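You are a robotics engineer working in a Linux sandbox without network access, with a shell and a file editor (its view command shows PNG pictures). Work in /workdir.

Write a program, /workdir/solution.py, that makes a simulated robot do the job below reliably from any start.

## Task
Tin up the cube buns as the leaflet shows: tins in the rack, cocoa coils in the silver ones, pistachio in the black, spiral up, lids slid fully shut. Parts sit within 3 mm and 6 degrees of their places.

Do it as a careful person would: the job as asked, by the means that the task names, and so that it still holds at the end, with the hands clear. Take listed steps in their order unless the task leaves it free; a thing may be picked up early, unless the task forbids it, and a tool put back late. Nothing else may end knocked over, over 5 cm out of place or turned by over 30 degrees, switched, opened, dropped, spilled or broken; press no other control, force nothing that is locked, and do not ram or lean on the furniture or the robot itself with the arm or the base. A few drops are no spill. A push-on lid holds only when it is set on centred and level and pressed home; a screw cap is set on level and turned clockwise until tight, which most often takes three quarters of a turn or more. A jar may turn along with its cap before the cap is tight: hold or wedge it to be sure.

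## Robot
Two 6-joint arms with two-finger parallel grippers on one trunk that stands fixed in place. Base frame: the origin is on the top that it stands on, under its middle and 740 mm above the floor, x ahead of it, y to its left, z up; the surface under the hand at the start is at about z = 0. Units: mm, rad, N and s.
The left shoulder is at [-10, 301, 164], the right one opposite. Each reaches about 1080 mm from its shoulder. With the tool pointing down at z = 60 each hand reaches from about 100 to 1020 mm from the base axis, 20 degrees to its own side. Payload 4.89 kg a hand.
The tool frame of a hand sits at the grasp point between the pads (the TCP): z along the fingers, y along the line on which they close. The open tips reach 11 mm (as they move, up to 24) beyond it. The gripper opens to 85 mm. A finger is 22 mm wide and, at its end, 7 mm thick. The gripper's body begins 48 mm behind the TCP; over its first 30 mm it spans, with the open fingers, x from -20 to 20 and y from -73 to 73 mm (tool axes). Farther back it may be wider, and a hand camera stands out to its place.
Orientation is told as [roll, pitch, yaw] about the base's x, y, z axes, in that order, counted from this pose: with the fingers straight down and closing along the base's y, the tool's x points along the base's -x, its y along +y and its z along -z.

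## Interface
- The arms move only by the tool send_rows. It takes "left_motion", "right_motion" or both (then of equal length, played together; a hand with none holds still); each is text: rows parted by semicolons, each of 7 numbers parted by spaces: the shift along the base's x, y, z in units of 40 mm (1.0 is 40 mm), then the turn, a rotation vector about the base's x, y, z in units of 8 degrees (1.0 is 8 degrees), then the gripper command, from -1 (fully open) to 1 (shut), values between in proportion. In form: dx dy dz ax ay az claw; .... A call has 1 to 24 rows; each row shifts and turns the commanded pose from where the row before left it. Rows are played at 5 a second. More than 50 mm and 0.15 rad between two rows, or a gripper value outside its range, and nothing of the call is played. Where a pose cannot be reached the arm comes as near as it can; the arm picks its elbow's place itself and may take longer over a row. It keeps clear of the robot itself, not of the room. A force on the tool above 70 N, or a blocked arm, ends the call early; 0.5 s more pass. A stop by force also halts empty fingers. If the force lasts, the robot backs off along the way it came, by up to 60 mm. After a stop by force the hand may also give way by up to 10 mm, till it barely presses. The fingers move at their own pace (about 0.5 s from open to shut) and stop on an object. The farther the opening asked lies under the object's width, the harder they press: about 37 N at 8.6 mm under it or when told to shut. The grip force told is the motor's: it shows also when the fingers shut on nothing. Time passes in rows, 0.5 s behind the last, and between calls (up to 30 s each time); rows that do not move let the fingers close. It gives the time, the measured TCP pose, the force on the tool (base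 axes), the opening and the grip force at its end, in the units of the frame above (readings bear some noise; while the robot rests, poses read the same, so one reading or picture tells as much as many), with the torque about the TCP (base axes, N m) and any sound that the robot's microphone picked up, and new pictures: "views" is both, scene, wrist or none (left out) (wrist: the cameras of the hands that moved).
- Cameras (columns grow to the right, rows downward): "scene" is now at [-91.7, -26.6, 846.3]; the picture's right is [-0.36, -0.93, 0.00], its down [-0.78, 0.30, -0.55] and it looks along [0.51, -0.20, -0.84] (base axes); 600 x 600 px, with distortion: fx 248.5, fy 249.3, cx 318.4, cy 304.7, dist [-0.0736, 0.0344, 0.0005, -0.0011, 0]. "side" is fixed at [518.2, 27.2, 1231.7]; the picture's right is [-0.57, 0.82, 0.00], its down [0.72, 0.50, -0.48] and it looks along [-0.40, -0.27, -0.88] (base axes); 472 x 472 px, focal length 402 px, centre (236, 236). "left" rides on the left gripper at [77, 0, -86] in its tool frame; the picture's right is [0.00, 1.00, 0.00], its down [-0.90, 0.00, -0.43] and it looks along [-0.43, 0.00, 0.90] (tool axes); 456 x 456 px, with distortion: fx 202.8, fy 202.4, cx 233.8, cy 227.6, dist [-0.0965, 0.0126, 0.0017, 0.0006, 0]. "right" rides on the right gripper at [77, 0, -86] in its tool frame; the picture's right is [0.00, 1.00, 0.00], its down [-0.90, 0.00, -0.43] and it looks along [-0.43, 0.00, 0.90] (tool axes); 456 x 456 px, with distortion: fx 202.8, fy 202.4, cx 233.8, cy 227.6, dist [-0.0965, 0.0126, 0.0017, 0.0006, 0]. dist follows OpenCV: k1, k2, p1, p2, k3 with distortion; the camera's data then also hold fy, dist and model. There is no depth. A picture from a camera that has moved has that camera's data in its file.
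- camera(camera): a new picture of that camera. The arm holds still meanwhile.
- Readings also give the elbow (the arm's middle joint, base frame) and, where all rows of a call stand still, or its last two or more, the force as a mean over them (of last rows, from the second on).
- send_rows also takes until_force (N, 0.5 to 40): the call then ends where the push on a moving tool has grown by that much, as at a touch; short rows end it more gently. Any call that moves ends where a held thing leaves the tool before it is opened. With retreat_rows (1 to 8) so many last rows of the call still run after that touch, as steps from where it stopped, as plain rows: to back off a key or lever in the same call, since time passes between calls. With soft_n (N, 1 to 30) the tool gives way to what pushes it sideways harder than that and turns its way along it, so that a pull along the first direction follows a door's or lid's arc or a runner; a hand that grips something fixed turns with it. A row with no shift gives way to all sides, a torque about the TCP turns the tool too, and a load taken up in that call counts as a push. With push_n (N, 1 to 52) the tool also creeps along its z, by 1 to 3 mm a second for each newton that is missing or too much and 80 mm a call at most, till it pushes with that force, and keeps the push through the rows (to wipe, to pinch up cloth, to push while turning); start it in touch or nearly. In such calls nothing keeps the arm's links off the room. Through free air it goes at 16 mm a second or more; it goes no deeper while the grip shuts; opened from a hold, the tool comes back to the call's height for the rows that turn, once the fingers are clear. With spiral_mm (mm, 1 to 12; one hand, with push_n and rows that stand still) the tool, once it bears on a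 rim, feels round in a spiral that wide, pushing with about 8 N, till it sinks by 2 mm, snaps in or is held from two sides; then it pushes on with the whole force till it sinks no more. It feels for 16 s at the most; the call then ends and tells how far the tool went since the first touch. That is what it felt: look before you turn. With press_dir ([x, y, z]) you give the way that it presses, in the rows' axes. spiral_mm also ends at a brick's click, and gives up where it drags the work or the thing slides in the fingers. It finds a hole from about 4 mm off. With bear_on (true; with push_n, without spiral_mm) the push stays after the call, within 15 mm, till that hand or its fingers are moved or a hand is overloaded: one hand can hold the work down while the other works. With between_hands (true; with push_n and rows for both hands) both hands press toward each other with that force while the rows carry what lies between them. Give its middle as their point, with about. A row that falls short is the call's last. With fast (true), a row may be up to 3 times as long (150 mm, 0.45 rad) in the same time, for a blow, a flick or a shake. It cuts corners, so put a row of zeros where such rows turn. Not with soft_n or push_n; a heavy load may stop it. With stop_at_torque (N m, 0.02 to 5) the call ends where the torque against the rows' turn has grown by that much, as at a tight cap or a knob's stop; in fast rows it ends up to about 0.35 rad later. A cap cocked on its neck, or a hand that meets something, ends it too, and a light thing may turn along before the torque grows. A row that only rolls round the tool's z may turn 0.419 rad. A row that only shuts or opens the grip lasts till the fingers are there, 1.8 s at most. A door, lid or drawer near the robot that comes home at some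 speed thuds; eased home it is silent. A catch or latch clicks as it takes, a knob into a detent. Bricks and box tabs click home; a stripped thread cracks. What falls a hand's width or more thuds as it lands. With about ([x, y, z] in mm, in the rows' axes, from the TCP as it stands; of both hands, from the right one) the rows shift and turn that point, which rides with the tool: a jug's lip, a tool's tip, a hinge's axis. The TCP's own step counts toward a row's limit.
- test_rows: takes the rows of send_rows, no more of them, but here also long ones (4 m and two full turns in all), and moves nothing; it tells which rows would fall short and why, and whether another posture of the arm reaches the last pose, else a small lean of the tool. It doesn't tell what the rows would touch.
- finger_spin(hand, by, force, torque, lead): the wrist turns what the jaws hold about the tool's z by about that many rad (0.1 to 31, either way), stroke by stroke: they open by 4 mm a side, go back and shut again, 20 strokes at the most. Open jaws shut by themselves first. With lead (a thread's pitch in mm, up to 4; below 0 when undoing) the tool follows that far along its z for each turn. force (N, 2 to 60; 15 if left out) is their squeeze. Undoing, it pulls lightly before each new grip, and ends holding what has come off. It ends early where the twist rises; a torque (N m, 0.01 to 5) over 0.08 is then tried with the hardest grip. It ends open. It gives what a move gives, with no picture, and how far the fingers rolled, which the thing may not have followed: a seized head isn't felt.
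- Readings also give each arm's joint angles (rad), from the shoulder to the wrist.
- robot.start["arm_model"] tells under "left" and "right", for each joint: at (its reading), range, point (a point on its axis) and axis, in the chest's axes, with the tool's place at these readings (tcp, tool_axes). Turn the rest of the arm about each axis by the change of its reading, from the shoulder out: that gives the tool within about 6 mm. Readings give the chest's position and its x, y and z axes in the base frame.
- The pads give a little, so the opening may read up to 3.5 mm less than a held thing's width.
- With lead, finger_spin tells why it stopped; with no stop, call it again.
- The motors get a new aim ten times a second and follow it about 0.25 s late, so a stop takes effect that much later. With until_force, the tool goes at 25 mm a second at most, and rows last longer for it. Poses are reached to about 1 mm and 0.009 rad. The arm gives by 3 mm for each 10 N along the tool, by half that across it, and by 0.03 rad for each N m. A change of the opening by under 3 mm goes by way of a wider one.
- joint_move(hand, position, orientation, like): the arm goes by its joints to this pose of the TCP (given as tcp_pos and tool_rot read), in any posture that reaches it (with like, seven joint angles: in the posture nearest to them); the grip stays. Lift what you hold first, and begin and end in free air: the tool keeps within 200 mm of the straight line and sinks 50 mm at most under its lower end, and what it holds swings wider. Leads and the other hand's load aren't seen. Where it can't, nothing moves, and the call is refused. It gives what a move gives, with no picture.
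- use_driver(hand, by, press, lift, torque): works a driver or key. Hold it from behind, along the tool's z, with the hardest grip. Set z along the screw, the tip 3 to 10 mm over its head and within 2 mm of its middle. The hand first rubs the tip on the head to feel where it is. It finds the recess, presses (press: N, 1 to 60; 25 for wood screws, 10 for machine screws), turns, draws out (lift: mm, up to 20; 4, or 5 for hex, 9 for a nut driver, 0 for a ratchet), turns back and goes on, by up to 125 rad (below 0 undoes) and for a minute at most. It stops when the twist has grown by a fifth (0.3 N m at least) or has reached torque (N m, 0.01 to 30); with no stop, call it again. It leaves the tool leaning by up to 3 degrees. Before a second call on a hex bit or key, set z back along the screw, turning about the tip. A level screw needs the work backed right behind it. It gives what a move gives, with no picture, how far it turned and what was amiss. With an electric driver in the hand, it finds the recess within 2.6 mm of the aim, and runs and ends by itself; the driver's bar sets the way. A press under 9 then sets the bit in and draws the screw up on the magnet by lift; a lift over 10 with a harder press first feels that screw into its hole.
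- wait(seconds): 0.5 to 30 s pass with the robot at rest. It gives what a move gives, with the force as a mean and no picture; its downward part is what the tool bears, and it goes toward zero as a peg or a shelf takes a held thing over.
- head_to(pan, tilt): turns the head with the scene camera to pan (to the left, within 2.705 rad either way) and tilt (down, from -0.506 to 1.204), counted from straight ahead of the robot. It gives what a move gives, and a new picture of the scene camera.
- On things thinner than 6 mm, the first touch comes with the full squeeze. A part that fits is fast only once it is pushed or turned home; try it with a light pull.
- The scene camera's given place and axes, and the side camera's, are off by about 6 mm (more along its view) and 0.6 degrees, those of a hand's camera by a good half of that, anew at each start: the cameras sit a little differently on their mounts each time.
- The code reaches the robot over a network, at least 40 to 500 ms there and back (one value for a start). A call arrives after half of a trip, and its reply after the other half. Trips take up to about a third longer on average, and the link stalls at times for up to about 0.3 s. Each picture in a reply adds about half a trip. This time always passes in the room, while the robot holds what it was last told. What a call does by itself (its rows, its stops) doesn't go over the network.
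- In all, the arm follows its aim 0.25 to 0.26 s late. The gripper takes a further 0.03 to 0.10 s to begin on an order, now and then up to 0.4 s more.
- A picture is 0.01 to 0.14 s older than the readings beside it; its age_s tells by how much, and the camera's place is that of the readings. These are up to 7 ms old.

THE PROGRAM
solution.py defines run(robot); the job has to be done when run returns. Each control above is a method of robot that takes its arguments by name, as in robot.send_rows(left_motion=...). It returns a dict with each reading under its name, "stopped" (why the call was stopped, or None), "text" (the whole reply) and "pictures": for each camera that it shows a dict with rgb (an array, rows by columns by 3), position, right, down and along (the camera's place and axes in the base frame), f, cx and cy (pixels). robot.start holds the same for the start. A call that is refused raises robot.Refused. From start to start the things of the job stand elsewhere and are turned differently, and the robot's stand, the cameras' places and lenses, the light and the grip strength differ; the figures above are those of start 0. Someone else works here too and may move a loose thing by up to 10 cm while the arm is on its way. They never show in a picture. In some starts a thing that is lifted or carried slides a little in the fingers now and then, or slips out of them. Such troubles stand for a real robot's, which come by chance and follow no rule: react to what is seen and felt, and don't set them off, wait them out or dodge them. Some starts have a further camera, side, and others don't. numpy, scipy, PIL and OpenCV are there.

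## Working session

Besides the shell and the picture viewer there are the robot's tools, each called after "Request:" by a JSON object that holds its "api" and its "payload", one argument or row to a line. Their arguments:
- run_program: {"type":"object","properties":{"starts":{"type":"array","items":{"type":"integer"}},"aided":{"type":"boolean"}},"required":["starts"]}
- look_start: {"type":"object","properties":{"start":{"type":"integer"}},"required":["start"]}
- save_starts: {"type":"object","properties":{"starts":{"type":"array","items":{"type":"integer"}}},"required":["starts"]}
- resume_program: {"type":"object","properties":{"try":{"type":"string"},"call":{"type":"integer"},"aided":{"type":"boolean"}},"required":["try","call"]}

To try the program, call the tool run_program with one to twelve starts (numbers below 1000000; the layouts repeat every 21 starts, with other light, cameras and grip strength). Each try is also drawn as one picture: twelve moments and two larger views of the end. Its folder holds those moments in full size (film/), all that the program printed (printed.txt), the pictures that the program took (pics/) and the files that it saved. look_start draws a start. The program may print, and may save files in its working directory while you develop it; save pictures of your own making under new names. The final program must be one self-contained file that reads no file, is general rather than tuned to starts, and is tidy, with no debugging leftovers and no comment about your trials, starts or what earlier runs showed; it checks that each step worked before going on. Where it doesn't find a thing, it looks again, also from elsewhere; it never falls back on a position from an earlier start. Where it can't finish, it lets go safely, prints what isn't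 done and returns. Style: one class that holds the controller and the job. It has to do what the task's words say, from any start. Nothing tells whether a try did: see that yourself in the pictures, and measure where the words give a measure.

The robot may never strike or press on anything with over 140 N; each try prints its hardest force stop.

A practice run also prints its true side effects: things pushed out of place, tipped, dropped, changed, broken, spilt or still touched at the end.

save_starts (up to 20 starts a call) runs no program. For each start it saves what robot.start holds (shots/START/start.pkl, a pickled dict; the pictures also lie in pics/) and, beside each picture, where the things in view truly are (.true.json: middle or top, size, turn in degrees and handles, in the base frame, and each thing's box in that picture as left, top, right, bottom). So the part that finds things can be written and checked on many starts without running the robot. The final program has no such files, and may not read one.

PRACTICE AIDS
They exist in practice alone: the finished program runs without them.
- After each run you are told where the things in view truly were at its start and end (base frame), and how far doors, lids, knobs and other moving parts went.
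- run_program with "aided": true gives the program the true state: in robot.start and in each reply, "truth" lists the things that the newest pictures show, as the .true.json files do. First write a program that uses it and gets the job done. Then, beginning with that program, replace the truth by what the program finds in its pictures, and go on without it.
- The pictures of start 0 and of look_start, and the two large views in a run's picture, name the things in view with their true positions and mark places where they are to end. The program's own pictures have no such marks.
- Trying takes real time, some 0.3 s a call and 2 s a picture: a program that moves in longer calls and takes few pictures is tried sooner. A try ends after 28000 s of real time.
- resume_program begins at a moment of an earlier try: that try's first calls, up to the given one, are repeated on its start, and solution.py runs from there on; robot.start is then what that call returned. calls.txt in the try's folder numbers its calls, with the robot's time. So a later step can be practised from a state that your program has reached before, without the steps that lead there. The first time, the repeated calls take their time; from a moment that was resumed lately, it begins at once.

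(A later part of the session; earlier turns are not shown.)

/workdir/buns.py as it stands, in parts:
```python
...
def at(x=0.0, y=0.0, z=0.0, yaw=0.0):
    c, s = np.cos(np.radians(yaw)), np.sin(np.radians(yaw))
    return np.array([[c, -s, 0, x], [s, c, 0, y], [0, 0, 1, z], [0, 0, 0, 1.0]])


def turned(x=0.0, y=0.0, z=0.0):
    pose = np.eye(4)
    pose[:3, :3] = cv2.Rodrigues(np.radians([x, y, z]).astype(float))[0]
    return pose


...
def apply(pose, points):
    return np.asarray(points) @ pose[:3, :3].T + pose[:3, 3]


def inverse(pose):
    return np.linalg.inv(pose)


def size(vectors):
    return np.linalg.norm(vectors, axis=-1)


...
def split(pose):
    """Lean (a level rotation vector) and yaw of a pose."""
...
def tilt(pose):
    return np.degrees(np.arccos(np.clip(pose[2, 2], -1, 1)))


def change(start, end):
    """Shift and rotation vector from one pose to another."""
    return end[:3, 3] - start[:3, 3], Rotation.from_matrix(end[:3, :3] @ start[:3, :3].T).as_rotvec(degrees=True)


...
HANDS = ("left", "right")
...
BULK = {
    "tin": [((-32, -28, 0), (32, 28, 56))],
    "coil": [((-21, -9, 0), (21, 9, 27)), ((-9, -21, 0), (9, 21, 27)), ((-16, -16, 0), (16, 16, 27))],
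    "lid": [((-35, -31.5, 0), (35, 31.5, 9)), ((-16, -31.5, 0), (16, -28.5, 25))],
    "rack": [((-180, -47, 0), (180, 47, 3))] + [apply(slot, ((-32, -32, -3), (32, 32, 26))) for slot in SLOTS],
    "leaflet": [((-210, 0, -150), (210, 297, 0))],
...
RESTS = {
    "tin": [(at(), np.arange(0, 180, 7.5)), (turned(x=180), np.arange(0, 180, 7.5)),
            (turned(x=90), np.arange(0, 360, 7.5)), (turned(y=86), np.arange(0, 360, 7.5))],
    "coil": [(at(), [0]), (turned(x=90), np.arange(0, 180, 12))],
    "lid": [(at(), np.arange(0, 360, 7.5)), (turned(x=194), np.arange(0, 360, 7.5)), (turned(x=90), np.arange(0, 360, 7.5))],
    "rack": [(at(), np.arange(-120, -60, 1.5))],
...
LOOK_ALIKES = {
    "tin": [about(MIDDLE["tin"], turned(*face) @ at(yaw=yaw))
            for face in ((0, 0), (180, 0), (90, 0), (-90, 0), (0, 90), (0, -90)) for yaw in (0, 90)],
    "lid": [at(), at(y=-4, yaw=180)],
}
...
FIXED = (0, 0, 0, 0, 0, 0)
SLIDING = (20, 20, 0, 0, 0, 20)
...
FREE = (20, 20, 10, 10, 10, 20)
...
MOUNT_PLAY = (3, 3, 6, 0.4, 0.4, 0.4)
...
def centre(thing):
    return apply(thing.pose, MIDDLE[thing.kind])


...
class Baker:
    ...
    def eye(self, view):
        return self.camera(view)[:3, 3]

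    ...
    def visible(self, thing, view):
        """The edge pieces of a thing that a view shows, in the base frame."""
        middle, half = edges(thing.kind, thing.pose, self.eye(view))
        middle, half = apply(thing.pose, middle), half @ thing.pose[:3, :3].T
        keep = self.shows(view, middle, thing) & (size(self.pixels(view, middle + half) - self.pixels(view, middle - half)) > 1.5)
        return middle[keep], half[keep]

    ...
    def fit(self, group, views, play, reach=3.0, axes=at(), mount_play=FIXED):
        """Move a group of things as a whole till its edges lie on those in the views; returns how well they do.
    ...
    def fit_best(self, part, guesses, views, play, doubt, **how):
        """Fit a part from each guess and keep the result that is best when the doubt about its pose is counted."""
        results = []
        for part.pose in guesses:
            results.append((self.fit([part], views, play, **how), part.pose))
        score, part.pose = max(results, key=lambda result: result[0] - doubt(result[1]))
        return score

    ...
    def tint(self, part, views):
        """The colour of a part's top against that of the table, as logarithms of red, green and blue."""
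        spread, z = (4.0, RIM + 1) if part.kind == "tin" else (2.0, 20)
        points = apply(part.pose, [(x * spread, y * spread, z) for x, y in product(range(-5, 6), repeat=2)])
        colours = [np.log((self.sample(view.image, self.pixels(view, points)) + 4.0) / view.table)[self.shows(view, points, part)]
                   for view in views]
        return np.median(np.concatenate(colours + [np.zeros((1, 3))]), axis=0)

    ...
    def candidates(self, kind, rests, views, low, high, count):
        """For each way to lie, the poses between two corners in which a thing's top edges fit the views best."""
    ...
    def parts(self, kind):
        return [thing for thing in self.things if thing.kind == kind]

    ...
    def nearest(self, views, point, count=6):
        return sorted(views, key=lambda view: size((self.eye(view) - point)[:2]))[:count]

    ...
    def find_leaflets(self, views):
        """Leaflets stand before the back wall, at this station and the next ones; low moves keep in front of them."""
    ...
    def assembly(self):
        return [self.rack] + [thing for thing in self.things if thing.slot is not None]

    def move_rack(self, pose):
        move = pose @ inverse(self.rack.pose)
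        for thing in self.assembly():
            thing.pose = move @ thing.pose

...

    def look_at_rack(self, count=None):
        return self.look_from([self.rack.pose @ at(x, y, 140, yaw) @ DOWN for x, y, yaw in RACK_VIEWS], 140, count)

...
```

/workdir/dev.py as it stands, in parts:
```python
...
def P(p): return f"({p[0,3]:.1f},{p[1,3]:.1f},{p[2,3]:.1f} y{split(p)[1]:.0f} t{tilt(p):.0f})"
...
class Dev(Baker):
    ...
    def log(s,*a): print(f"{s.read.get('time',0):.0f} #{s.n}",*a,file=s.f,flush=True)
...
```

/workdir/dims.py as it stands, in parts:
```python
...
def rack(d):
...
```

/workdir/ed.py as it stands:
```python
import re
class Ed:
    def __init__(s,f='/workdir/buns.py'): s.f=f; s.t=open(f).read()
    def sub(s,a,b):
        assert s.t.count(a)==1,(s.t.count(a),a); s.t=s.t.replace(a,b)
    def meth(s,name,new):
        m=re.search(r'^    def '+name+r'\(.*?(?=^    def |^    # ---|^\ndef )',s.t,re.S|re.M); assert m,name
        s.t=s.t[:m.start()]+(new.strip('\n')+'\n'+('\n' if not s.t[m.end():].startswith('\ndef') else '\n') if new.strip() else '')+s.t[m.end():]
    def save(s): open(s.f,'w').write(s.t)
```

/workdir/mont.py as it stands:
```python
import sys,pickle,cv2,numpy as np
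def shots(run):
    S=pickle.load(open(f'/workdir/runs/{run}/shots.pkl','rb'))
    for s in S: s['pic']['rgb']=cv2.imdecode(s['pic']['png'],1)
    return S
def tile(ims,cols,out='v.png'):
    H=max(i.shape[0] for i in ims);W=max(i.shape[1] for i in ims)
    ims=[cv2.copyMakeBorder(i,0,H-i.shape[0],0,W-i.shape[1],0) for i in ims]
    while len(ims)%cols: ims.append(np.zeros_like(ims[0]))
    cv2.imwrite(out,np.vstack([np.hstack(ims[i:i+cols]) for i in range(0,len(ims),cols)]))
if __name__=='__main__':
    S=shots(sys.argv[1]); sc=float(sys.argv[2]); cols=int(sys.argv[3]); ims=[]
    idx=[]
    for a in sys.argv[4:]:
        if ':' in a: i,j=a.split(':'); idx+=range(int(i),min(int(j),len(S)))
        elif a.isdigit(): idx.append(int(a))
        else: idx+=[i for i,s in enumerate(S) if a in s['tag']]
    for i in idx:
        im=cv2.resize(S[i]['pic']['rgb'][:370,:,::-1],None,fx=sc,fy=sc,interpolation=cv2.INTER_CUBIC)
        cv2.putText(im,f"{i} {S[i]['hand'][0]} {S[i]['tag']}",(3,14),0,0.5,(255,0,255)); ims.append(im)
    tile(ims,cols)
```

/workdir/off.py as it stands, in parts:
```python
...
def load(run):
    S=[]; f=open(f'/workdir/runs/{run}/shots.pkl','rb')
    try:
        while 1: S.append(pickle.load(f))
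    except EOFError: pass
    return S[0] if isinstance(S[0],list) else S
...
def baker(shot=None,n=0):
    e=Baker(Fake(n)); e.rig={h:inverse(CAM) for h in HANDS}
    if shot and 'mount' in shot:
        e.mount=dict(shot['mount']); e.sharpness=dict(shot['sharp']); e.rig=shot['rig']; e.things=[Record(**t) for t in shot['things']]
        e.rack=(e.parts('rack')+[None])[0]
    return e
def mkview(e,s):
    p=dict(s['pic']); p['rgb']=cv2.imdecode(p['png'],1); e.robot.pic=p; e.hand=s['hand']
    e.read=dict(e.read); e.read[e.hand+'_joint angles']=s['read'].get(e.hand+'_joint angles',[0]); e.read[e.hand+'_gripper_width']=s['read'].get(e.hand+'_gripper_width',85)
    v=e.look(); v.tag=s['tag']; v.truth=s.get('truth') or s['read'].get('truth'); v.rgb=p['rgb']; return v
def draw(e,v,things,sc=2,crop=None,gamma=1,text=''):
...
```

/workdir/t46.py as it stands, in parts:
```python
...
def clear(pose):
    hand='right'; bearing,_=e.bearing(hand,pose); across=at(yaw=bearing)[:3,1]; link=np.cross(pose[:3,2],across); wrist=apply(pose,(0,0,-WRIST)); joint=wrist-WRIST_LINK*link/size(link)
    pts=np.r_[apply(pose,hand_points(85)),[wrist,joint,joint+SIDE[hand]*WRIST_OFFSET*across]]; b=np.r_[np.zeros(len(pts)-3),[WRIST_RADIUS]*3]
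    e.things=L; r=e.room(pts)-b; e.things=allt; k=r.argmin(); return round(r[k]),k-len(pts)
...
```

View /workdir/v.png

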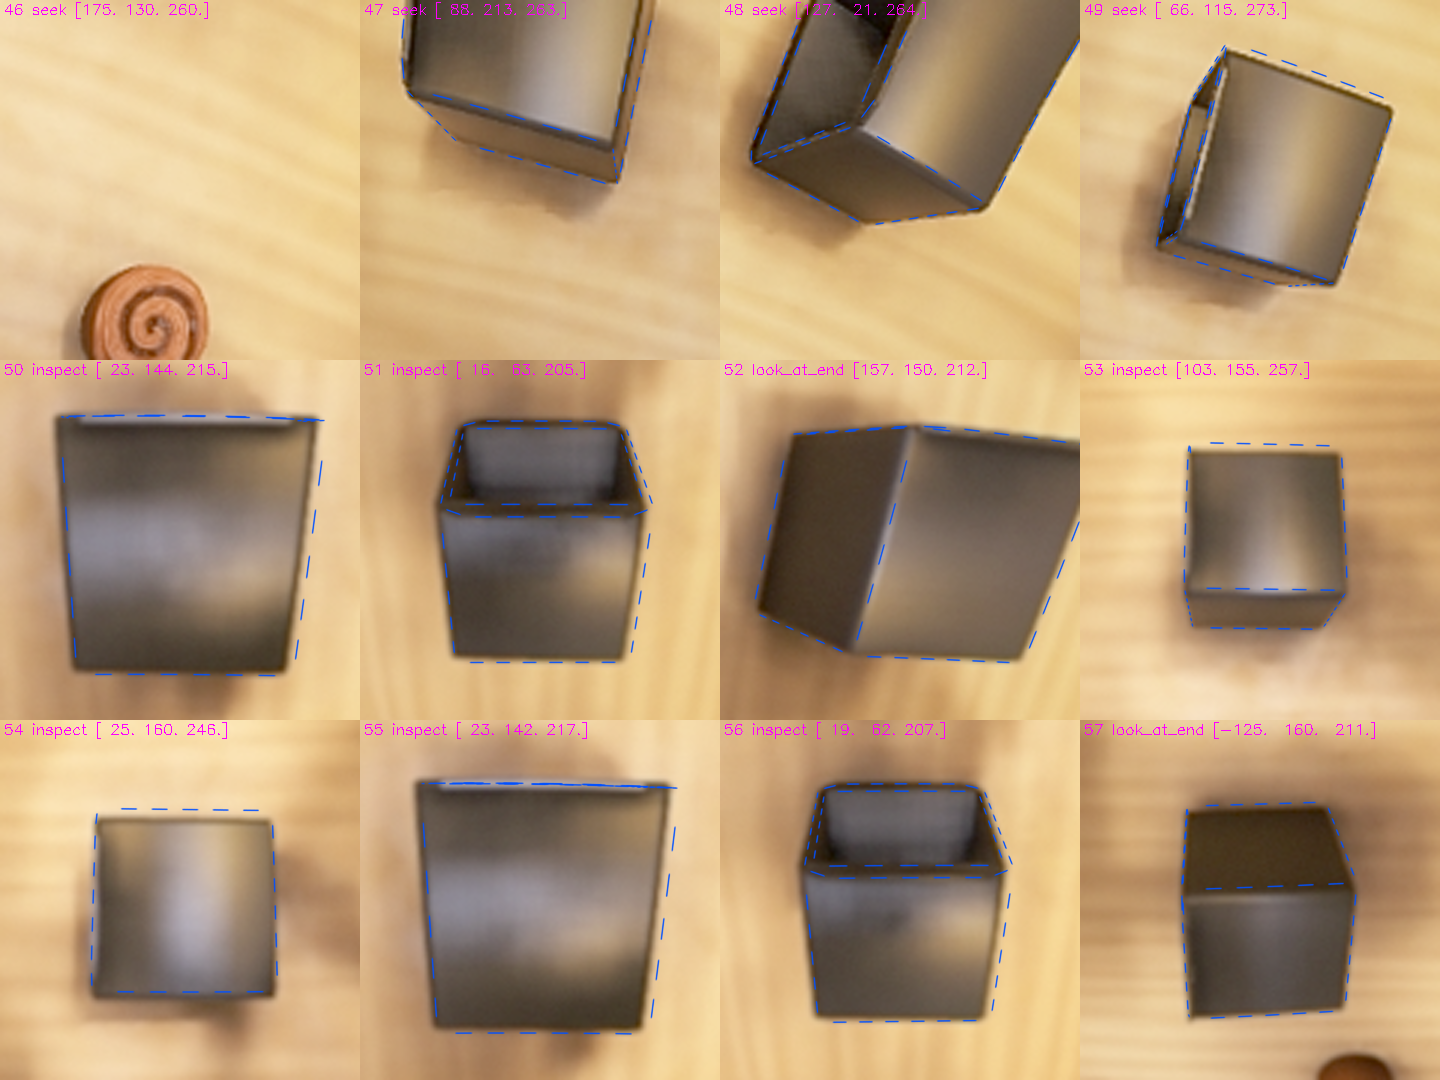

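```bash
cd /workdir && python - <<'E'
from ed import Ed
e=Ed()
e.meth('find_rack','''
    def find_rack(self, views):
        """Search the views for the rack and what is in it, allowing for uncalibrated cameras; returns whether it was found."""
        results, mounts = [], dict(self.mount)
        for pose in self.candidates("rack", RESTS["rack"], views, (40, -560), (450, 560), 4):
            if not self.rack:
                self.rack = Record(kind="rack", pose=pose, slot=None)
                self.things.append(self.rack)
            self.move_rack(pose)
            score = self.fit(self.assembly(), self.nearest(views, centre(self.rack)), SLIDING, 8, mount_play=MOUNT_PLAY)
            results.append((score, self.rack.pose))
            self.mount = dict(mounts)
        score, pose = max(results, key=lambda result: result[0], default=(0, None))
        if results:
            self.move_rack(pose)
        return score > 0.5
''')
e.save()
E
cat > t72.py <<'E'
from off import *
from multiprocessing import Pool
def one(run):
    f=open(run+'/shots.pkl','rb'); S=[]
    try:
        while 1:
            s=pickle.load(f)
            if s['tag']!='survey' or s['hand']!='left' or len(S)==8: break
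            S.append(s)
    except Exception: return
    if len(S)<6: return
    e=baker(); V=[mkview(e,s) for s in S]
    sc=[]; fit=e.fit
    def f2(g,*a,**k): r=fit(g,*a,**k); sc.append((round(float(r),2),P(g[0].pose))); return r
    e.fit=f2; e.find_leaflets(V); lf=sorted(sc)[::-1]; nl=[P(t.pose) for t in e.parts('leaflet')]; lf=[x for x in lf if x[1] in nl]; sc.clear()
    ok=e.find_rack(V)
    tr=[t['centre'] for s in S for t in s['truth'] if 'rack' in t['name']]
    return run,sorted(x[0] for x in sc)[::-1],(centre(e.rack)-tr[0])[:2] if tr else None,lf
runs=sorted(glob.glob('runs/0[234]*/shots.pkl')); runs=[r[:-10] for r in runs]
with Pool(2) as p: R=[r for r in p.map(one,runs) if r]
R.sort(key=lambda r:r[1][0]); print(len(R))
for r in R[:8]: print(*r)
print('min ratio',sorted(round(r[1][0]/r[1][1],2) for r in R)[:5],'max err',max(size(r[2]) for r in R if r[2] is not None))
own=lambda r:max([s for s,p in r[3] if abs(float(p.split(',')[1]))<300],default=0)
print('own leaflet',[(r[0],own(r)) for r in sorted(R,key=own)[:6]])
E
time python t72.py; ls runs/*/shots.pkl | wc -l; grep -l "PLAN tin ([^)]* t\(8[0-9]\|9[0-9]\|1[0-9][0-9]\))" runs/*/log.txt
```

```text
85
runs/043_start204 [0.96, 0.72, 0.7, 0.53] [4.12 3.23] [(0.91, '(533.2,874.7,0.0 y-90 t63)'), (0.73, '(517.9,53.7,0.0 y-95 t63)')]
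runs/025_start103 [0.98, 0.74, 0.73, 0.54] [-1.85 -3.5 ] [(0.95, '(529.3,-95.3,0.0 y-92 t63)'), (0.95, '(529.3,-95.3,0.0 y-92 t63)'), (0.73, '(528.5,766.3,0.0 y-90 t63)')]
runs/025_start101 [1.0, 0.73, 0.72, 0.54] [-1.38  0.58] [(0.89, '(522.9,-40.5,0.0 y-90 t63)'), (0.88, '(530.5,871.5,0.0 y-90 t63)')]
runs/020_start19 [1.01, 0.76, 0.75, 0.57] [-4.8  -2.16] [(0.87, '(525.2,-92.8,0.0 y-92 t63)'), (0.69, '(523.9,769.4,0.0 y-90 t63)')]
runs/032_start172 [1.01, 0.77, 0.76, 0.56] [-5.63 -0.92] [(0.88, '(519.8,-140.5,0.0 y-89 t63)'), (0.83, '(524.8,769.9,0.0 y-90 t63)')]
runs/043_start203 [1.01, 0.79, 0.74, 0.6] [-2.17  1.63] [(0.85, '(479.1,719.2,0.0 y-90 t63)'), (0.77, '(445.7,-157.8,0.0 y-90 t63)')]
runs/023_start67 [1.02, 0.79, 0.78, 0.57] [ 4.63 -2.67] [(0.76, '(529.0,-142.9,0.0 y-89 t63)'), (0.72, '(533.8,768.7,0.0 y-90 t63)')]
runs/023_start68 [1.03, 0.78, 0.78, 0.6] [ 2.34 -1.01] [(0.91, '(531.0,769.6,0.0 y-90 t63)'), (0.84, '(493.8,49.8,0.0 y-87 t63)')]
min ratio [1.17, 1.19, 1.2, 1.2, 1.24] max err 7.006764715425669
own leaflet [('runs/025_start104', 0), ('runs/029_start142', 0), ('runs/043_start199', 0), ('runs/032_start182', 0.62), ('runs/023_start66', 0.63), ('runs/025_start111', 0.63)]
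123
runs/017_start0/log.txt
runs/021_start1/log.txt
runs/021_start6/log.txt
runs/021_start9/log.txt
runs/023_start72/log.txt
runs/024_start85/log.txt
runs/024_start88/log.txt
runs/024_start95/log.txt
runs/029_start140/log.txt
runs/029_start142/log.txt
runs/029_start143/log.txt
runs/029_start162/log.txt
runs/029_start163/log.txt
runs/029_start164/log.txt
runs/029_start85/log.txt
runs/030_start140/log.txt
runs/030_start162/log.txt
runs/030_start163/log.txt
runs/030_start167/log.txt
runs/030_start169/log.txt
runs/030_start85/log.txt
runs/031_start162/log.txt
runs/031_start168/log.txt
runs/031_start169/log.txt
runs/039_start184/log.txt
runs/043_start203/log.txt
real	0m50.712s
user	1m35.011s
sys	0m1.369s
```

```bash
cd /workdir && diff old/buns_v11.py buns.py; grep -h EXPLORED runs/025_start104/log.txt runs/029_start142/log.txt runs/043_start199/log.txt | sed 's/.*safe_x/safe_x/'; python - <<'E'
import pickle
c=pickle.load(open('cubes.pkl','rb')); print(type(c),len(c)); x=c[0]; print(type(x), [type(a) for a in x] if not isinstance(x,dict) else x.keys())
E
grep -l cubes.pkl *.py
```

```text
94a95,99
> def drum(radius, height):
>     """Boxes that fill an upright cylinder."""
>     return [((-x, -y, 0), (x, y, height)) for x, y in (radius * at(yaw=yaw)[:2, 0] for yaw in range(15, 90, 15))]
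> 
> 
144,145c149,150
<     "pole": [((-50, -48, 0), (48, 48, 55)), ((-110, -27, 92), (73, 27, 112)), ((-60, -25, 0), (15, 25, 500))],
<     "base": [((-72, -45, 0), (72, 45, 60)), ((-45, -72, 0), (45, 72, 60)), ((-56, -56, 0), (56, 56, 230))],
---
>     "pole": drum(52, 55) + [((-110, -27, 92), (73, 27, 112)), ((-60, -25, 0), (15, 25, 500))],
>     "base": drum(79, 60) + [((-56, -56, 0), (56, 56, 230))],
608c613,615
<         options = [] if nearly_level and part.kind == "coil" else [(part.pose, SHIFTING, 0)]
---
>         options = [(part.pose, SHIFTING, 0)]
>         if part.kind == "coil":
>             options = [] if nearly_level else options + [(part.pose, FREE, -0.15)]
759,760c766,767
<         """Search the views for the rack and what is in it; returns whether it was found."""
<         results = []
---
>         """Search the views for the rack and what is in it, allowing for uncalibrated cameras; returns whether it was found."""
>         results, mounts = [], dict(self.mount)
766c773,775
<             results.append((self.fit(self.assembly(), self.nearest(views, centre(self.rack)), SLIDING, 6), self.rack.pose))
---
>             score = self.fit(self.assembly(), self.nearest(views, centre(self.rack)), SLIDING, 8, mount_play=MOUNT_PLAY)
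>             results.append((score, self.rack.pose))
>             self.mount = dict(mounts)
safe_x 440 spots 15 leaflets ['(532.4,665.4,0.0 y-90 t63)'] rack (252.3,-150.1,0.0 y-90 t0) cpu 22
safe_x 440 spots 19 leaflets ['(533.1,874.2,0.0 y-91 t63)', '(534.7,-1022.5,0.0 y-90 t63)', '(537.2,92.5,0.0 y-90 t63)'] rack (266.5,43.2,0.0 y-88 t0) cpu 20
safe_x 440 spots 19 leaflets ['(532.5,918.2,0.0 y-90 t63)', '(514.8,62.2,0.0 y-90 t63)', '(534.8,-969.9,0.0 y-90 t63)'] rack (128.6,8.4,0.0 y-88 t0) cpu 8
<class 'list'> 33
<class 'tuple'> [<class 'str'>, <class 'str'>, <class 'int'>, <class 'int'>, <class 'list'>]
t52.py
```

```bash
cd /workdir && cat t52.py | head -40; cat > t74.py <<'E'
from off import *
from multiprocessing import Pool
def one(run):
    f=open(run+'/shots.pkl','rb'); S=[]
    try:
        while 1:
            s=pickle.load(f)
            if s['tag'] not in('survey','look_at_rack'): break
            S.append(s)
    except Exception: return
    if len(S)<20: return
    tr=[t['centre'] for s in S for t in s['truth'] if 'rack' in t['name']]
    out=[]
    for new in (0,1):
        e=baker(); far=[];close=[]; own=[]
        for h in HANDS:
            far+=[mkview(e,s) for s in S if s['hand']==h and s['tag']=='survey']
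            if not close: e.find_rack(far)
            if new:
                e.fit([e.rack],far+close,SLIDING,7,mount_play=MOUNT_PLAY)
                e.find_leaflets(far)
                own.append([(round(float(e.fit([t],e.nearest(far,centre(t),8),FIXED,1)),2),P(t.pose)) for t in e.parts('leaflet') if abs(t.pose[1,3])<300])
            close+=[mkview(e,s) for s in S if s['hand']==h and s['tag']!='survey']
            for r in (7,2): e.fit([e.rack],far+close,SLIDING,r,mount_play=MOUNT_PLAY)
        out.append(np.concatenate([np.r_[change(at(),m)] for m in e.mount.values()]+[e.rack.pose[:2,3]]))
    return run,own,abs(out[1]-out[0]).max()
runs=['runs/025_start104','runs/029_start142','runs/032_start182','runs/023_start66','runs/025_start111']+[r[:-10] for r in sorted(glob.glob('runs/04*/shots.pkl'))]
with Pool(2) as p:
    for r in p.map(one,runs):
        if r: print(r[0],r[1],round(r[2],2))
E
time python t74.py
```

```text
from off import *
from multiprocessing import Pool
import itertools
cv2.setNumThreads(1)
def groups(run):
    S=load(run); out=[]
    for tag,g in itertools.groupby(enumerate(S),key=lambda a:'i' if a[1]['tag'] in('inspect','look_at_end') else a[1]['tag']):
        g=list(g)[:4]
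        if tag not in('i','seek') or len(g)<3: continue
        pos=np.array(g[-1][1]['pic']['position'])
        T=[t for t in g[-1][1]['truth'] if 'cube tin' in t['name'] and t['tilt']>80 and size(np.subtract(t['centre'],pos)[:2])<(120 if tag=='i' else 200)]
        if T and not any(size(np.subtract(T[0]['centre'],o[3]['centre']))<3 and o[1]==tag for o in out): out.append((run,tag,g,T[0]))
    return out
def f(a):
    run,tag,g,t=a; e=baker(g[-1][1]); e.things=[x for x in e.things if not(x.kind=='tin' and size(centre(x)-t['centre'])<30)]
    V=[mkview(e,s) for _,s in g]; p=Record(kind='tin',pose=at(),slot=None,sort=0)
    e.fit_best(p,[at(*t['centre'],y)@turned(x=180)@at(z=-28) for y in range(0,90,10)],V,SLIDING,lambda q:0,reach=4)
    base=p.pose; R=[]
    for turn in CUBE_TURNS:
        p.pose=base@about(MIDDLE['tin'],turn); q=e.fit([p],V,FREE); N=sum(len(e.visible(p,v)[0]) for v in V)
        z=p.pose[2,:3]; k=int(np.argmax(abs(z))); R.append((q,N,(86,90,0 if z[2]>0 else 180)[k],p.pose))
    return run,tag,g[0][0],t['tilt'],R
if __name__=='__main__':
    A=[a for r in ('021_start1','021_start6','021_start9','029_start85','029_start140','029_start162','029_start141','029_start142','029_start143','029_start163','029_start164','029_start165') for a in groups(r)]
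    with Pool(2) as p: O=p.map(f,A)
    pickle.dump(O,open('cubes.pkl','wb'))
    for run,tag,n,t,R in O:
        s=lambda key:(lambda r:f"{r[2]:3d}{'*' if r[2]!=t else ' '}q{r[0]:.2f}/{r[1]}")(max(R,key=key))
        print(run[:3],run[9:],tag,n,'true',t,'|',s(lambda r:r[0]),'|',s(lambda r:(r[0]-.5)*r[1]),'|',s(lambda r:(r[0]-.35)*r[1]),'|',s(lambda r:(r[0]-.2)*r[1]))
runs/025_start104 [[(0.68, '(517.1,-210.4,0.0 y-84 t63)')], [(0.51, '(517.1,-210.4,0.0 y-84 t63)')]] 0.0
runs/029_start142 [[(0.84, '(536.1,93.8,0.0 y-90 t63)')], [(0.39, '(536.1,93.8,0.0 y-90 t63)')]] 0.01
runs/032_start182 [[(0.74, '(445.3,-160.1,0.0 y-90 t63)')], [(0.35, '(445.3,-160.1,0.0 y-90 t63)')]] 0.01
runs/023_start66 [[(0.72, '(488.7,39.0,0.0 y-80 t63)')], [(0.26, '(488.7,39.0,0.0 y-80 t63)')]] 0.0
runs/025_start111 [[(0.8, '(539.1,-194.9,0.0 y-89 t63)')], [(0.53, '(539.1,-194.9,0.0 y-89 t63)')]] 0.0
runs/042_start187 [[(0.87, '(529.9,-94.2,0.0 y-92 t63)')], [(0.73, '(529.9,-94.2,0.0 y-92 t63)')]] 0.0
runs/042_start192 [[(0.73, '(494.3,37.9,0.0 y-80 t63)')], [(0.6, '(494.3,37.9,0.0 y-80 t63)')]] 0.01
runs/042_start193 [[(0.8, '(528.1,-138.6,0.0 y-89 t63)')], [(0.46, '(528.1,-138.6,0.0 y-89 t63)')]] 0.01
runs/042_start194 [[(0.79, '(495.4,53.3,0.0 y-87 t63)')], [(0.59, '(495.4,53.3,0.0 y-87 t63)')]] 0.0
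runs/042_start195 [[(0.7, '(530.9,-192.8,0.0 y-89 t63)')], [(0.35, '(530.9,-192.8,0.0 y-89 t63)')]] 0.0
runs/042_start196 [[(0.84, '(515.9,52.9,0.0 y-86 t63)')], [(0.64, '(515.9,52.9,0.0 y-86 t63)')]] 0.0
runs/042_start198 [[(0.81, '(513.7,135.7,0.0 y-87 t63)')], [(0.49, '(513.7,135.7,0.0 y-87 t63)')]] 0.01
runs/042_start229 [[(0.88, '(530.6,-90.2,0.0 y-92 t63)')], [(0.71, '(530.6,-90.2,0.0 y-92 t63)')]] 0.01
runs/043_start194 [[(0.72, '(496.8,53.4,0.0 y-87 t63)')], [(0.45, '(496.8,53.4,0.0 y-87 t63)')]] 0.0
runs/043_start199 [[(0.81, '(514.8,62.2,0.0 y-89 t63)')], [(0.9, '(514.8,62.2,0.0 y-89 t63)')]] 0.0
runs/043_start200 [[(0.82, '(514.4,1.1,0.0 y-86 t63)')], [(0.33, '(514.4,1.1,0.0 y-86 t63)')]] 0.0
runs/043_start201 [[(0.7, '(512.2,-197.2,0.0 y-81 t63)')], [(0.5, '(512.2,-197.2,0.0 y-81 t63)')]] 0.0
runs/043_start202 [[(0.8, '(497.0,120.8,0.0 y-90 t63)')], [(0.54, '(497.0,120.8,0.0 y-90 t63)')]] 0.01
runs/043_start203 [[], [(0.77, '(447.8,-159.0,0.0 y-90 t63)')]] 0.02
runs/043_start204 [[(0.79, '(521.0,51.4,0.0 y-95 t63)')], [(0.38, '(521.0,51.4,0.0 y-95 t63)')]] 0.0
runs/043_start205 [[(0.89, '(538.5,92.2,0.0 y-90 t63)')], [(0.75, '(538.5,92.2,0.0 y-90 t63)')]] 0.0
runs/043_start206 [[(0.88, '(526.8,-44.5,0.0 y-90 t63)')], [(0.4, '(526.8,-44.5,0.0 y-90 t63)')]] 0.0
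real	0m51.999s
user	1m37.687s
sys	0m0.367s
```

```bash
cd /workdir && python - <<'E'
from ed import Ed
e=Ed()
e.meth('find_rack','''
    def find_rack(self, views):
        """Search the views for the rack and what is in it; returns whether it was found."""
        results = []
        for pose in self.candidates("rack", RESTS["rack"], views, (40, -560), (450, 560), 4):
            if not self.rack:
                self.rack = Record(kind="rack", pose=pose, slot=None)
                self.things.append(self.rack)
            self.move_rack(pose)
            results.append((self.fit_roughly(self.assembly(), views, 8), self.rack.pose))
        score, pose = max(results, key=lambda result: result[0], default=(0, None))
        if results:
            self.move_rack(pose)
        return score > 0.5
''')
e.sub('''    def spiral(self, pose, view, span=6):''','''    def fit_roughly(self, group, views, reach):
        """Fit things that stand on the table to the nearest views, allowing for cameras that aren't calibrated yet."""
        mounts = dict(self.mount)
        score = self.fit(group, self.nearest(views, centre(group[0]), 8), SLIDING, reach, mount_play=MOUNT_PLAY)
        self.mount = mounts
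        return score

    def spiral(self, pose, view, span=6):''')
e.sub("scores = [self.fit([leaflet], self.nearest(views, centre(leaflet), 8), SLIDING, 16) for leaflet in found]","scores = [self.fit_roughly([leaflet], views, 16) for leaflet in found]")
e.save()
E
cat > t75.py <<'E'
from off import *
from multiprocessing import Pool
def one(run):
    f=open(run+'/shots.pkl','rb'); S=[]
    try:
        while 1:
            s=pickle.load(f)
            if s['tag']!='survey' or s['hand']!='left' or len(S)==8: break
            S.append(s)
    except Exception: return
    if len(S)<6: return
    e=baker(); V=[mkview(e,s) for s in S]
    sc=[]; fit=e.fit
    def f2(g,*a,**k): r=fit(g,*a,**k); sc.append((round(float(r),2),g[0].pose)); return r
    e.fit=f2; e.find_leaflets(V); L=sorted(sc,key=lambda a:-a[0]); sc.clear(); keep=[]
    for s,p in L:
        if all(size(p[:3,3]-q[:3,3])>400 for _,q in keep): keep.append((s,p))
    e.find_rack(V)
    tr=[t['centre'] for s in S for t in s['truth'] if 'rack' in t['name']]
    tl=[t for s in S for t in s['truth'] if 'leaflet' in t['name'] and abs(t['centre'][1])<300]
    own=[(s,(inverse(at(*tl[0]['centre'][:2],0,tl[0]['yaw']))@p)[:2,3].round() if tl else None) for s,p in keep if abs(p[1,3])<300][:1]
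    return run,sorted(x[0] for x in sc)[::-1],size((centre(e.rack)-tr[0])[:2]) if tr else 0,own or [(0,None)],[(s,P(p)) for s,p in keep]
runs=sorted(glob.glob('runs/0[234]*/shots.pkl')); runs=[r[:-10] for r in runs]
with Pool(2) as p: R=[r for r in p.map(one,runs) if r]
print(len(R),'rack min',min(r[1][0] for r in R),'ratio',min(r[1][0]/r[1][1] for r in R),'err',max(r[2] for r in R))
for r in sorted(R,key=lambda r:r[3][0][0])[:5]: print(r[0],r[3],r[4])
D=np.array([r[3][0][1] for r in R if r[3][0][1] is not None]); print('own offset',D.min(0),D.max(0))
print('other scores',sorted([s for r in R for s,p in r[4][2:]])[::-1][:40])
print([(r[0][5:],r[4][2]) for r in R if len(r[4])>2 and r[4][2][0]>.55][:12])
E
time python t75.py
```

```text
85 rack min 0.95 ratio 1.1720430107526882 err 7.006764715425614
runs/043_start203 [(0.85, array([ -3., -97.]))] [(0.9, '(479.2,723.0,0.0 y-90 t63)'), (0.85, '(445.0,-155.5,0.0 y-90 t63)'), (0.3, '(391.8,279.6,0.0 y-89 t63)')]
runs/026_start118 [(0.87, array([ -1., -99.]))] [(1.06, '(527.2,869.7,0.0 y-90 t63)'), (0.87, '(489.0,123.1,0.0 y-90 t63)')]
runs/026_start119 [(0.88, array([ -7., -97.]))] [(0.95, '(480.2,723.1,0.0 y-90 t63)'), (0.88, '(444.5,-152.3,0.0 y-90 t63)'), (0.28, '(392.3,281.9,0.0 y-89 t63)')]
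runs/020_start13 [(0.89, array([ -2., -97.]))] [(1.02, '(527.8,871.8,0.0 y-90 t63)'), (0.89, '(491.5,123.8,0.0 y-90 t63)')]
runs/038_start182 [(0.92, array([ -2., -99.]))] [(0.96, '(479.6,723.1,0.0 y-90 t63)'), (0.92, '(443.1,-156.7,0.0 y-90 t63)')]
own offset [  -7. -102.] [  6. -91.]
other scores [0.47, 0.44, 0.44, 0.44, 0.43, 0.43, 0.41, 0.4, 0.37, 0.37, 0.36, 0.36, 0.36, 0.36, 0.33, 0.3, 0.3, 0.3, 0.3, 0.3, 0.29, 0.29, 0.28, 0.27, 0.27, 0.26, 0.25, 0.25, 0.25, 0.23, 0.23, 0.22]
[]
real	0m46.648s
user	1m28.861s
sys	0m1.316s
```

```bash
cd /workdir && cat > t76.py <<'E'
from off import *
from multiprocessing import Pool
import itertools,subprocess
cv2.setNumThreads(1)
def episodes(run):
    try: S=load(run)
    except Exception: return []
    eps=[]
    for i,s in enumerate(S):
        if 'mount' not in s or s['tag'] not in('seek','inspect','look_at_end'): continue
        for t in s.get('truth') or []:
            if 'cube tin' in t['name'] and t['tilt']>80 and t['centre'][2]<45 and size(np.subtract(t['centre'],s['pic']['position'])[:2])<230:
                ep=next((e for e in eps if size(np.subtract(e[1]['centre'],t['centre']))<1.5 and abs(e[1]['yaw']-t['yaw'])<2),None)
                if ep is None: ep=(run,t,[]); eps.append(ep)
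                if len(ep[2])<14: ep[2].append((i,s))
    return [e for e in eps if len(e[2])>=3]
def f(a):
    run,t,g=a; e=baker(g[0][1]); e.things=[x for x in e.things if x.kind in BULK and not(x.kind=='tin' and size(centre(x)-t['centre'])<30)]
    V=[mkview(e,s) for _,s in g]; p=Record(kind='tin',pose=at(),slot=None,sort=0)
    e.fit_best(p,[at(*t['centre'],y)@turned(x=180)@at(z=-28) for y in range(0,90,10)],V,SLIDING,lambda q:0,reach=4)
    base=p.pose; R=[]
    for turn in LOOK_ALIKES['tin']:
        p.pose=base@turn; q=e.fit([p],V,FREE); pose=p.pose
        per=[]
        for v in V:
            n=len(e.visible(p,v)[0]); u=n*e.sharpness[v.hand]
            per.append((e.fit([p],[v],FIXED,1)*(u+3)/e.sharpness[v.hand],n) if n>3 else (0,0))
        R.append((q,pose,np.array(per)))
    best=max(R,key=lambda r:(r[2][:,0]-.4*r[2][:,1]).sum()); p.pose=best[1]
    mouth=apply(p.pose,(0,0,56)); face=[(e.eye(v)-mouth)@p.pose[:3,2]/size(e.eye(v)-mouth)*(len(e.visible(p,v)[0])>25) for v in V]
    v=V[int(np.argmax(face))] if max(face)>0 else V[int(np.argmax(best[2][:,1]))]
    im=draw(e,v,[p],2,50,gamma=.7,text=f"{run[:3]}_{run[9:]} t{t['tilt']}/{tilt(p.pose):.0f} {max(face):.2f}")
    return run,t,[(i,s['tag'],size(np.subtract(s['pic']['position'],t['centre']))) for i,s in g],R,im,np.mean(e.tint(p,V))
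if __name__=='__main__':
    runs=[l[5:-8] for l in subprocess.getoutput(r'grep -l "PLAN tin ([^)]* t\(8[0-9]\|9[0-9]\|1[0-9][0-9]\))" runs/*/log.txt').split()]
    with Pool(2) as p:
        A=sum(p.map(episodes,runs),[]); print(len(A))
        O=p.map(f,A)
    pickle.dump(O,open('cubes2.pkl','wb'))
    for k,o in enumerate(O): cv2.putText(o[4],str(k),(3,190),0,.6,(0,0,255),2)
    tile([o[4] for o in O],8)
E
time python t76.py
```

```text
3
real	0m3.990s
user	0m6.017s
sys	0m0.168s
```

View /workdir/v.png

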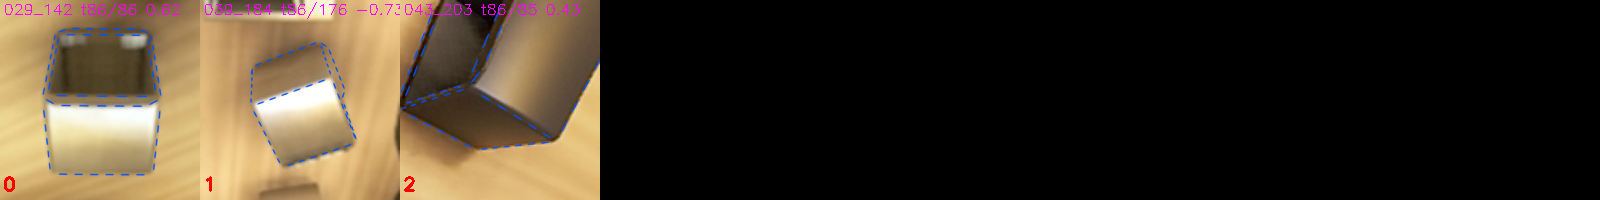

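```bash
cd /workdir && df -h . | tail -1; python - <<'E'
from off import *
O=pickle.load(open('cubes2.pkl','rb'))
for run,t,g,R,im,l in O:
    print(run,t['tilt'],t['yaw'],[(i,tag[:4]) for i,tag,d in g])
    for q,p,per in R:
        print('  mouth',p[:3,2].round(1),'t%3.0f'%tilt(p),'q%.2f'%q,'N',int(per[:,1].sum()),'ev',[int((per[:,0]-b*per[:,1]).sum()) for b in (0,.2,.4,.6)],' '.join(f'{a:.0f}/{n:.0f}' for a,n in per[:9]))
E
```

```text
/dev/vda        252G  6.9G   75G   9% /
029_start142 86 147.0 [(40, 'seek'), (41, 'seek'), (42, 'seek'), (43, 'seek'), (44, 'insp'), (45, 'insp'), (49, 'look'), (50, 'insp'), (51, 'insp'), (53, 'seek'), (55, 'seek'), (56, 'look'), (57, 'insp'), (58, 'insp')]
  mouth [ 0. -0. -1.] t177 q0.60 N 542 ev [329, 220, 112, 3] 23/42 24/52 30/52 26/41 35/52 18/31 43/52 2/7 0/0
  mouth [ 0. -0. -1.] t177 q0.55 N 543 ev [301, 193, 84, -24] 15/41 23/52 32/52 27/44 31/52 15/34 36/52 3/8 0/0
  mouth [-0.  0.  1.] t  3 q0.42 N 750 ev [316, 166, 16, -133] 34/65 28/66 28/67 19/63 28/66 12/42 23/64 2/4 0/0
  mouth [-0.1  0.1  1. ] t  6 q0.43 N 729 ev [320, 175, 29, -116] 31/63 27/66 18/67 20/63 21/65 14/41 29/63 0/0 0/0
  mouth [-0.8  0.5 -0.1] t 93 q0.54 N 546 ev [297, 187, 78, -30] 22/42 21/51 23/51 27/44 28/51 15/30 37/51 3/8 0/0
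  mouth [-0.8  0.5 -0.1] t 94 q0.60 N 534 ev [322, 215, 108, 1] 25/41 30/52 32/52 19/40 41/52 14/30 26/52 5/8 0/0
  mouth [ 0.8 -0.5  0.1] t 86 q0.57 N 725 ev [411, 266, 121, -23] 31/62 39/72 41/72 19/44 48/72 15/35 48/73 8/14 0/0
  mouth [ 0.8 -0.5  0.1] t 86 q0.63 N 723 ev [458, 313, 168, 24] 33/62 45/73 38/73 25/40 51/73 19/35 54/73 9/15 0/0
  mouth [ 0.5  0.8 -0. ] t 90 q0.55 N 604 ev [334, 213, 93, -27] 26/40 30/52 36/67 25/41 41/67 11/53 39/52 2/8 0/0
  mouth [0.5 0.8 0. ] t 88 q0.51 N 619 ev [325, 201, 77, -46] 27/44 21/52 31/66 16/42 33/65 15/52 24/51 2/8 0/0
  mouth [-0.6 -0.8 -0. ] t 91 q0.54 N 609 ev [333, 211, 89, -32] 24/40 30/67 30/52 28/62 32/52 13/31 41/73 4/8 0/0
  mouth [-0.5 -0.8  0. ] t 89 q0.53 N 623 ev [332, 208, 83, -41] 31/43 30/65 24/52 24/62 24/52 8/36 33/66 3/8 0/0
039_start184 86 113.0 [(41, 'seek'), (42, 'seek'), (43, 'seek'), (44, 'seek'), (45, 'insp'), (46, 'insp'), (47, 'seek'), (48, 'seek'), (49, 'seek'), (50, 'seek'), (51, 'insp'), (52, 'insp'), (56, 'look'), (57, 'insp')]
  mouth [-0.   0.1 -1. ] t176 q0.65 N 672 ev [437, 302, 168, 33] 31/53 21/38 33/52 31/46 41/52 32/49 34/52 30/37 36/52
  mouth [-0.   0.1 -1. ] t174 q0.59 N 665 ev [392, 259, 126, -6] 35/52 18/33 32/52 29/46 33/52 28/49 23/52 24/40 29/52
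  mouth [ 0.1 -0.1  1. ] t  5 q0.46 N 888 ev [416, 238, 60, -116] 23/63 23/67 22/63 30/59 39/66 34/59 41/66 30/65 36/63
  mouth [ 0.  -0.1  1. ] t  5 q0.44 N 887 ev [388, 211, 34, -143] 34/65 21/61 28/65 30/61 26/65 30/59 25/66 24/65 32/65
  mouth [-0.4  0.9  0.1] t 86 q0.59 N 801 ev [473, 313, 153, -6] 24/52 19/31 26/50 26/44 49/73 38/69 39/67 38/55 41/66
  mouth [-0.4  0.9  0.1] t 87 q0.59 N 801 ev [477, 317, 157, -2] 32/52 14/30 27/52 30/45 47/73 42/71 40/70 38/51 42/67
  mouth [ 0.4 -0.9 -0.1] t 93 q0.57 N 734 ev [426, 279, 132, -13] 29/64 30/44 37/72 34/64 35/51 33/49 30/47 26/33 36/52
  mouth [ 0.4 -0.9 -0.1] t 93 q0.49 N 737 ev [362, 215, 67, -79] 26/67 23/44 37/73 26/65 30/52 31/49 26/48 22/32 31/52
  mouth [ 0.9  0.4 -0. ] t 91 q0.52 N 778 ev [409, 254, 98, -56] 29/52 18/28 32/51 28/61 36/73 34/70 29/58 22/33 47/73
  mouth [ 0.9  0.4 -0. ] t 90 q0.51 N 791 ev [403, 244, 86, -71] 30/51 21/34 27/52 31/59 37/73 29/70 36/61 25/38 42/72
  mouth [-0.9 -0.4 -0. ] t 90 q0.57 N 732 ev [415, 269, 122, -23] 39/73 14/29 37/73 25/46 36/52 31/49 26/48 26/34 37/52
  mouth [-0.9 -0.4 -0. ] t 91 q0.53 N 735 ev [392, 245, 98, -48] 39/71 19/34 33/73 24/45 32/51 27/48 24/48 23/37 26/51
043_start203 86 -93.0 [(46, 'seek'), (47, 'seek'), (48, 'seek'), (49, 'seek'), (50, 'insp'), (51, 'insp'), (52, 'look'), (53, 'insp'), (54, 'insp'), (55, 'insp'), (56, 'insp'), (57, 'look'), (58, 'insp'), (59, 'insp')]
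  mouth [-0.  -0.1 -1. ] t177 q0.86 N 485 ev [421, 324, 227, 130] 0/0 19/33 24/36 39/47 30/31 42/41 29/43 43/42 15/24
  mouth [-0.  -0.1 -1. ] t176 q0.87 N 465 ev [412, 319, 226, 133] 0/0 23/35 20/36 42/47 28/24 45/43 31/40 36/41 16/24
  mouth [0. 0. 1.] t  2 q0.41 N 779 ev [321, 165, 9, -146] 0/0 19/35 18/43 30/63 28/66 29/63 14/59 26/65 29/66
  mouth [0. 0. 1.] t  3 q0.44 N 776 ev [343, 188, 33, -122] 0/0 21/37 21/44 18/63 27/66 25/61 36/57 34/65 24/66
  mouth [-1.   0.1  0. ] t 90 q0.81 N 504 ev [416, 316, 215, 114] 0/0 27/33 26/37 31/46 31/29 41/44 33/44 36/41 21/29
  mouth [-1.   0.1  0. ] t 89 q0.81 N 468 ev [386, 293, 199, 105] 0/0 23/32 23/37 34/46 26/24 43/40 23/39 32/39 16/23
  mouth [ 1.  -0.1 -0. ] t 90 q0.72 N 598 ev [430, 310, 191, 71] 0/0 32/53 30/56 39/57 33/29 36/39 29/61 34/62 18/29
  mouth [ 1.  -0.1 -0. ] t 90 q0.79 N 573 ev [459, 344, 230, 115] 0/0 33/55 32/56 49/62 22/24 40/40 39/61 51/62 18/23
  mouth [ 0.   1.  -0.1] t 94 q0.86 N 477 ev [420, 324, 229, 134] 0/0 26/47 23/36 37/46 31/27 41/41 30/40 42/39 17/23
  mouth [ 0.1  1.  -0.1] t 93 q0.81 N 484 ev [398, 302, 205, 108] 0/0 38/45 18/35 31/46 28/26 44/42 25/38 33/43 16/29
  mouth [-0.1 -1.   0.1] t 85 q0.88 N 604 ev [542, 421, 300, 179] 0/0 16/33 38/48 51/58 46/46 60/62 45/44 40/41 14/25
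  mouth [-0.1 -1.   0.1] t 87 q0.75 N 565 ev [430, 317, 204, 91] 0/0 23/33 31/48 33/57 31/33 37/62 32/45 41/42 19/29
```

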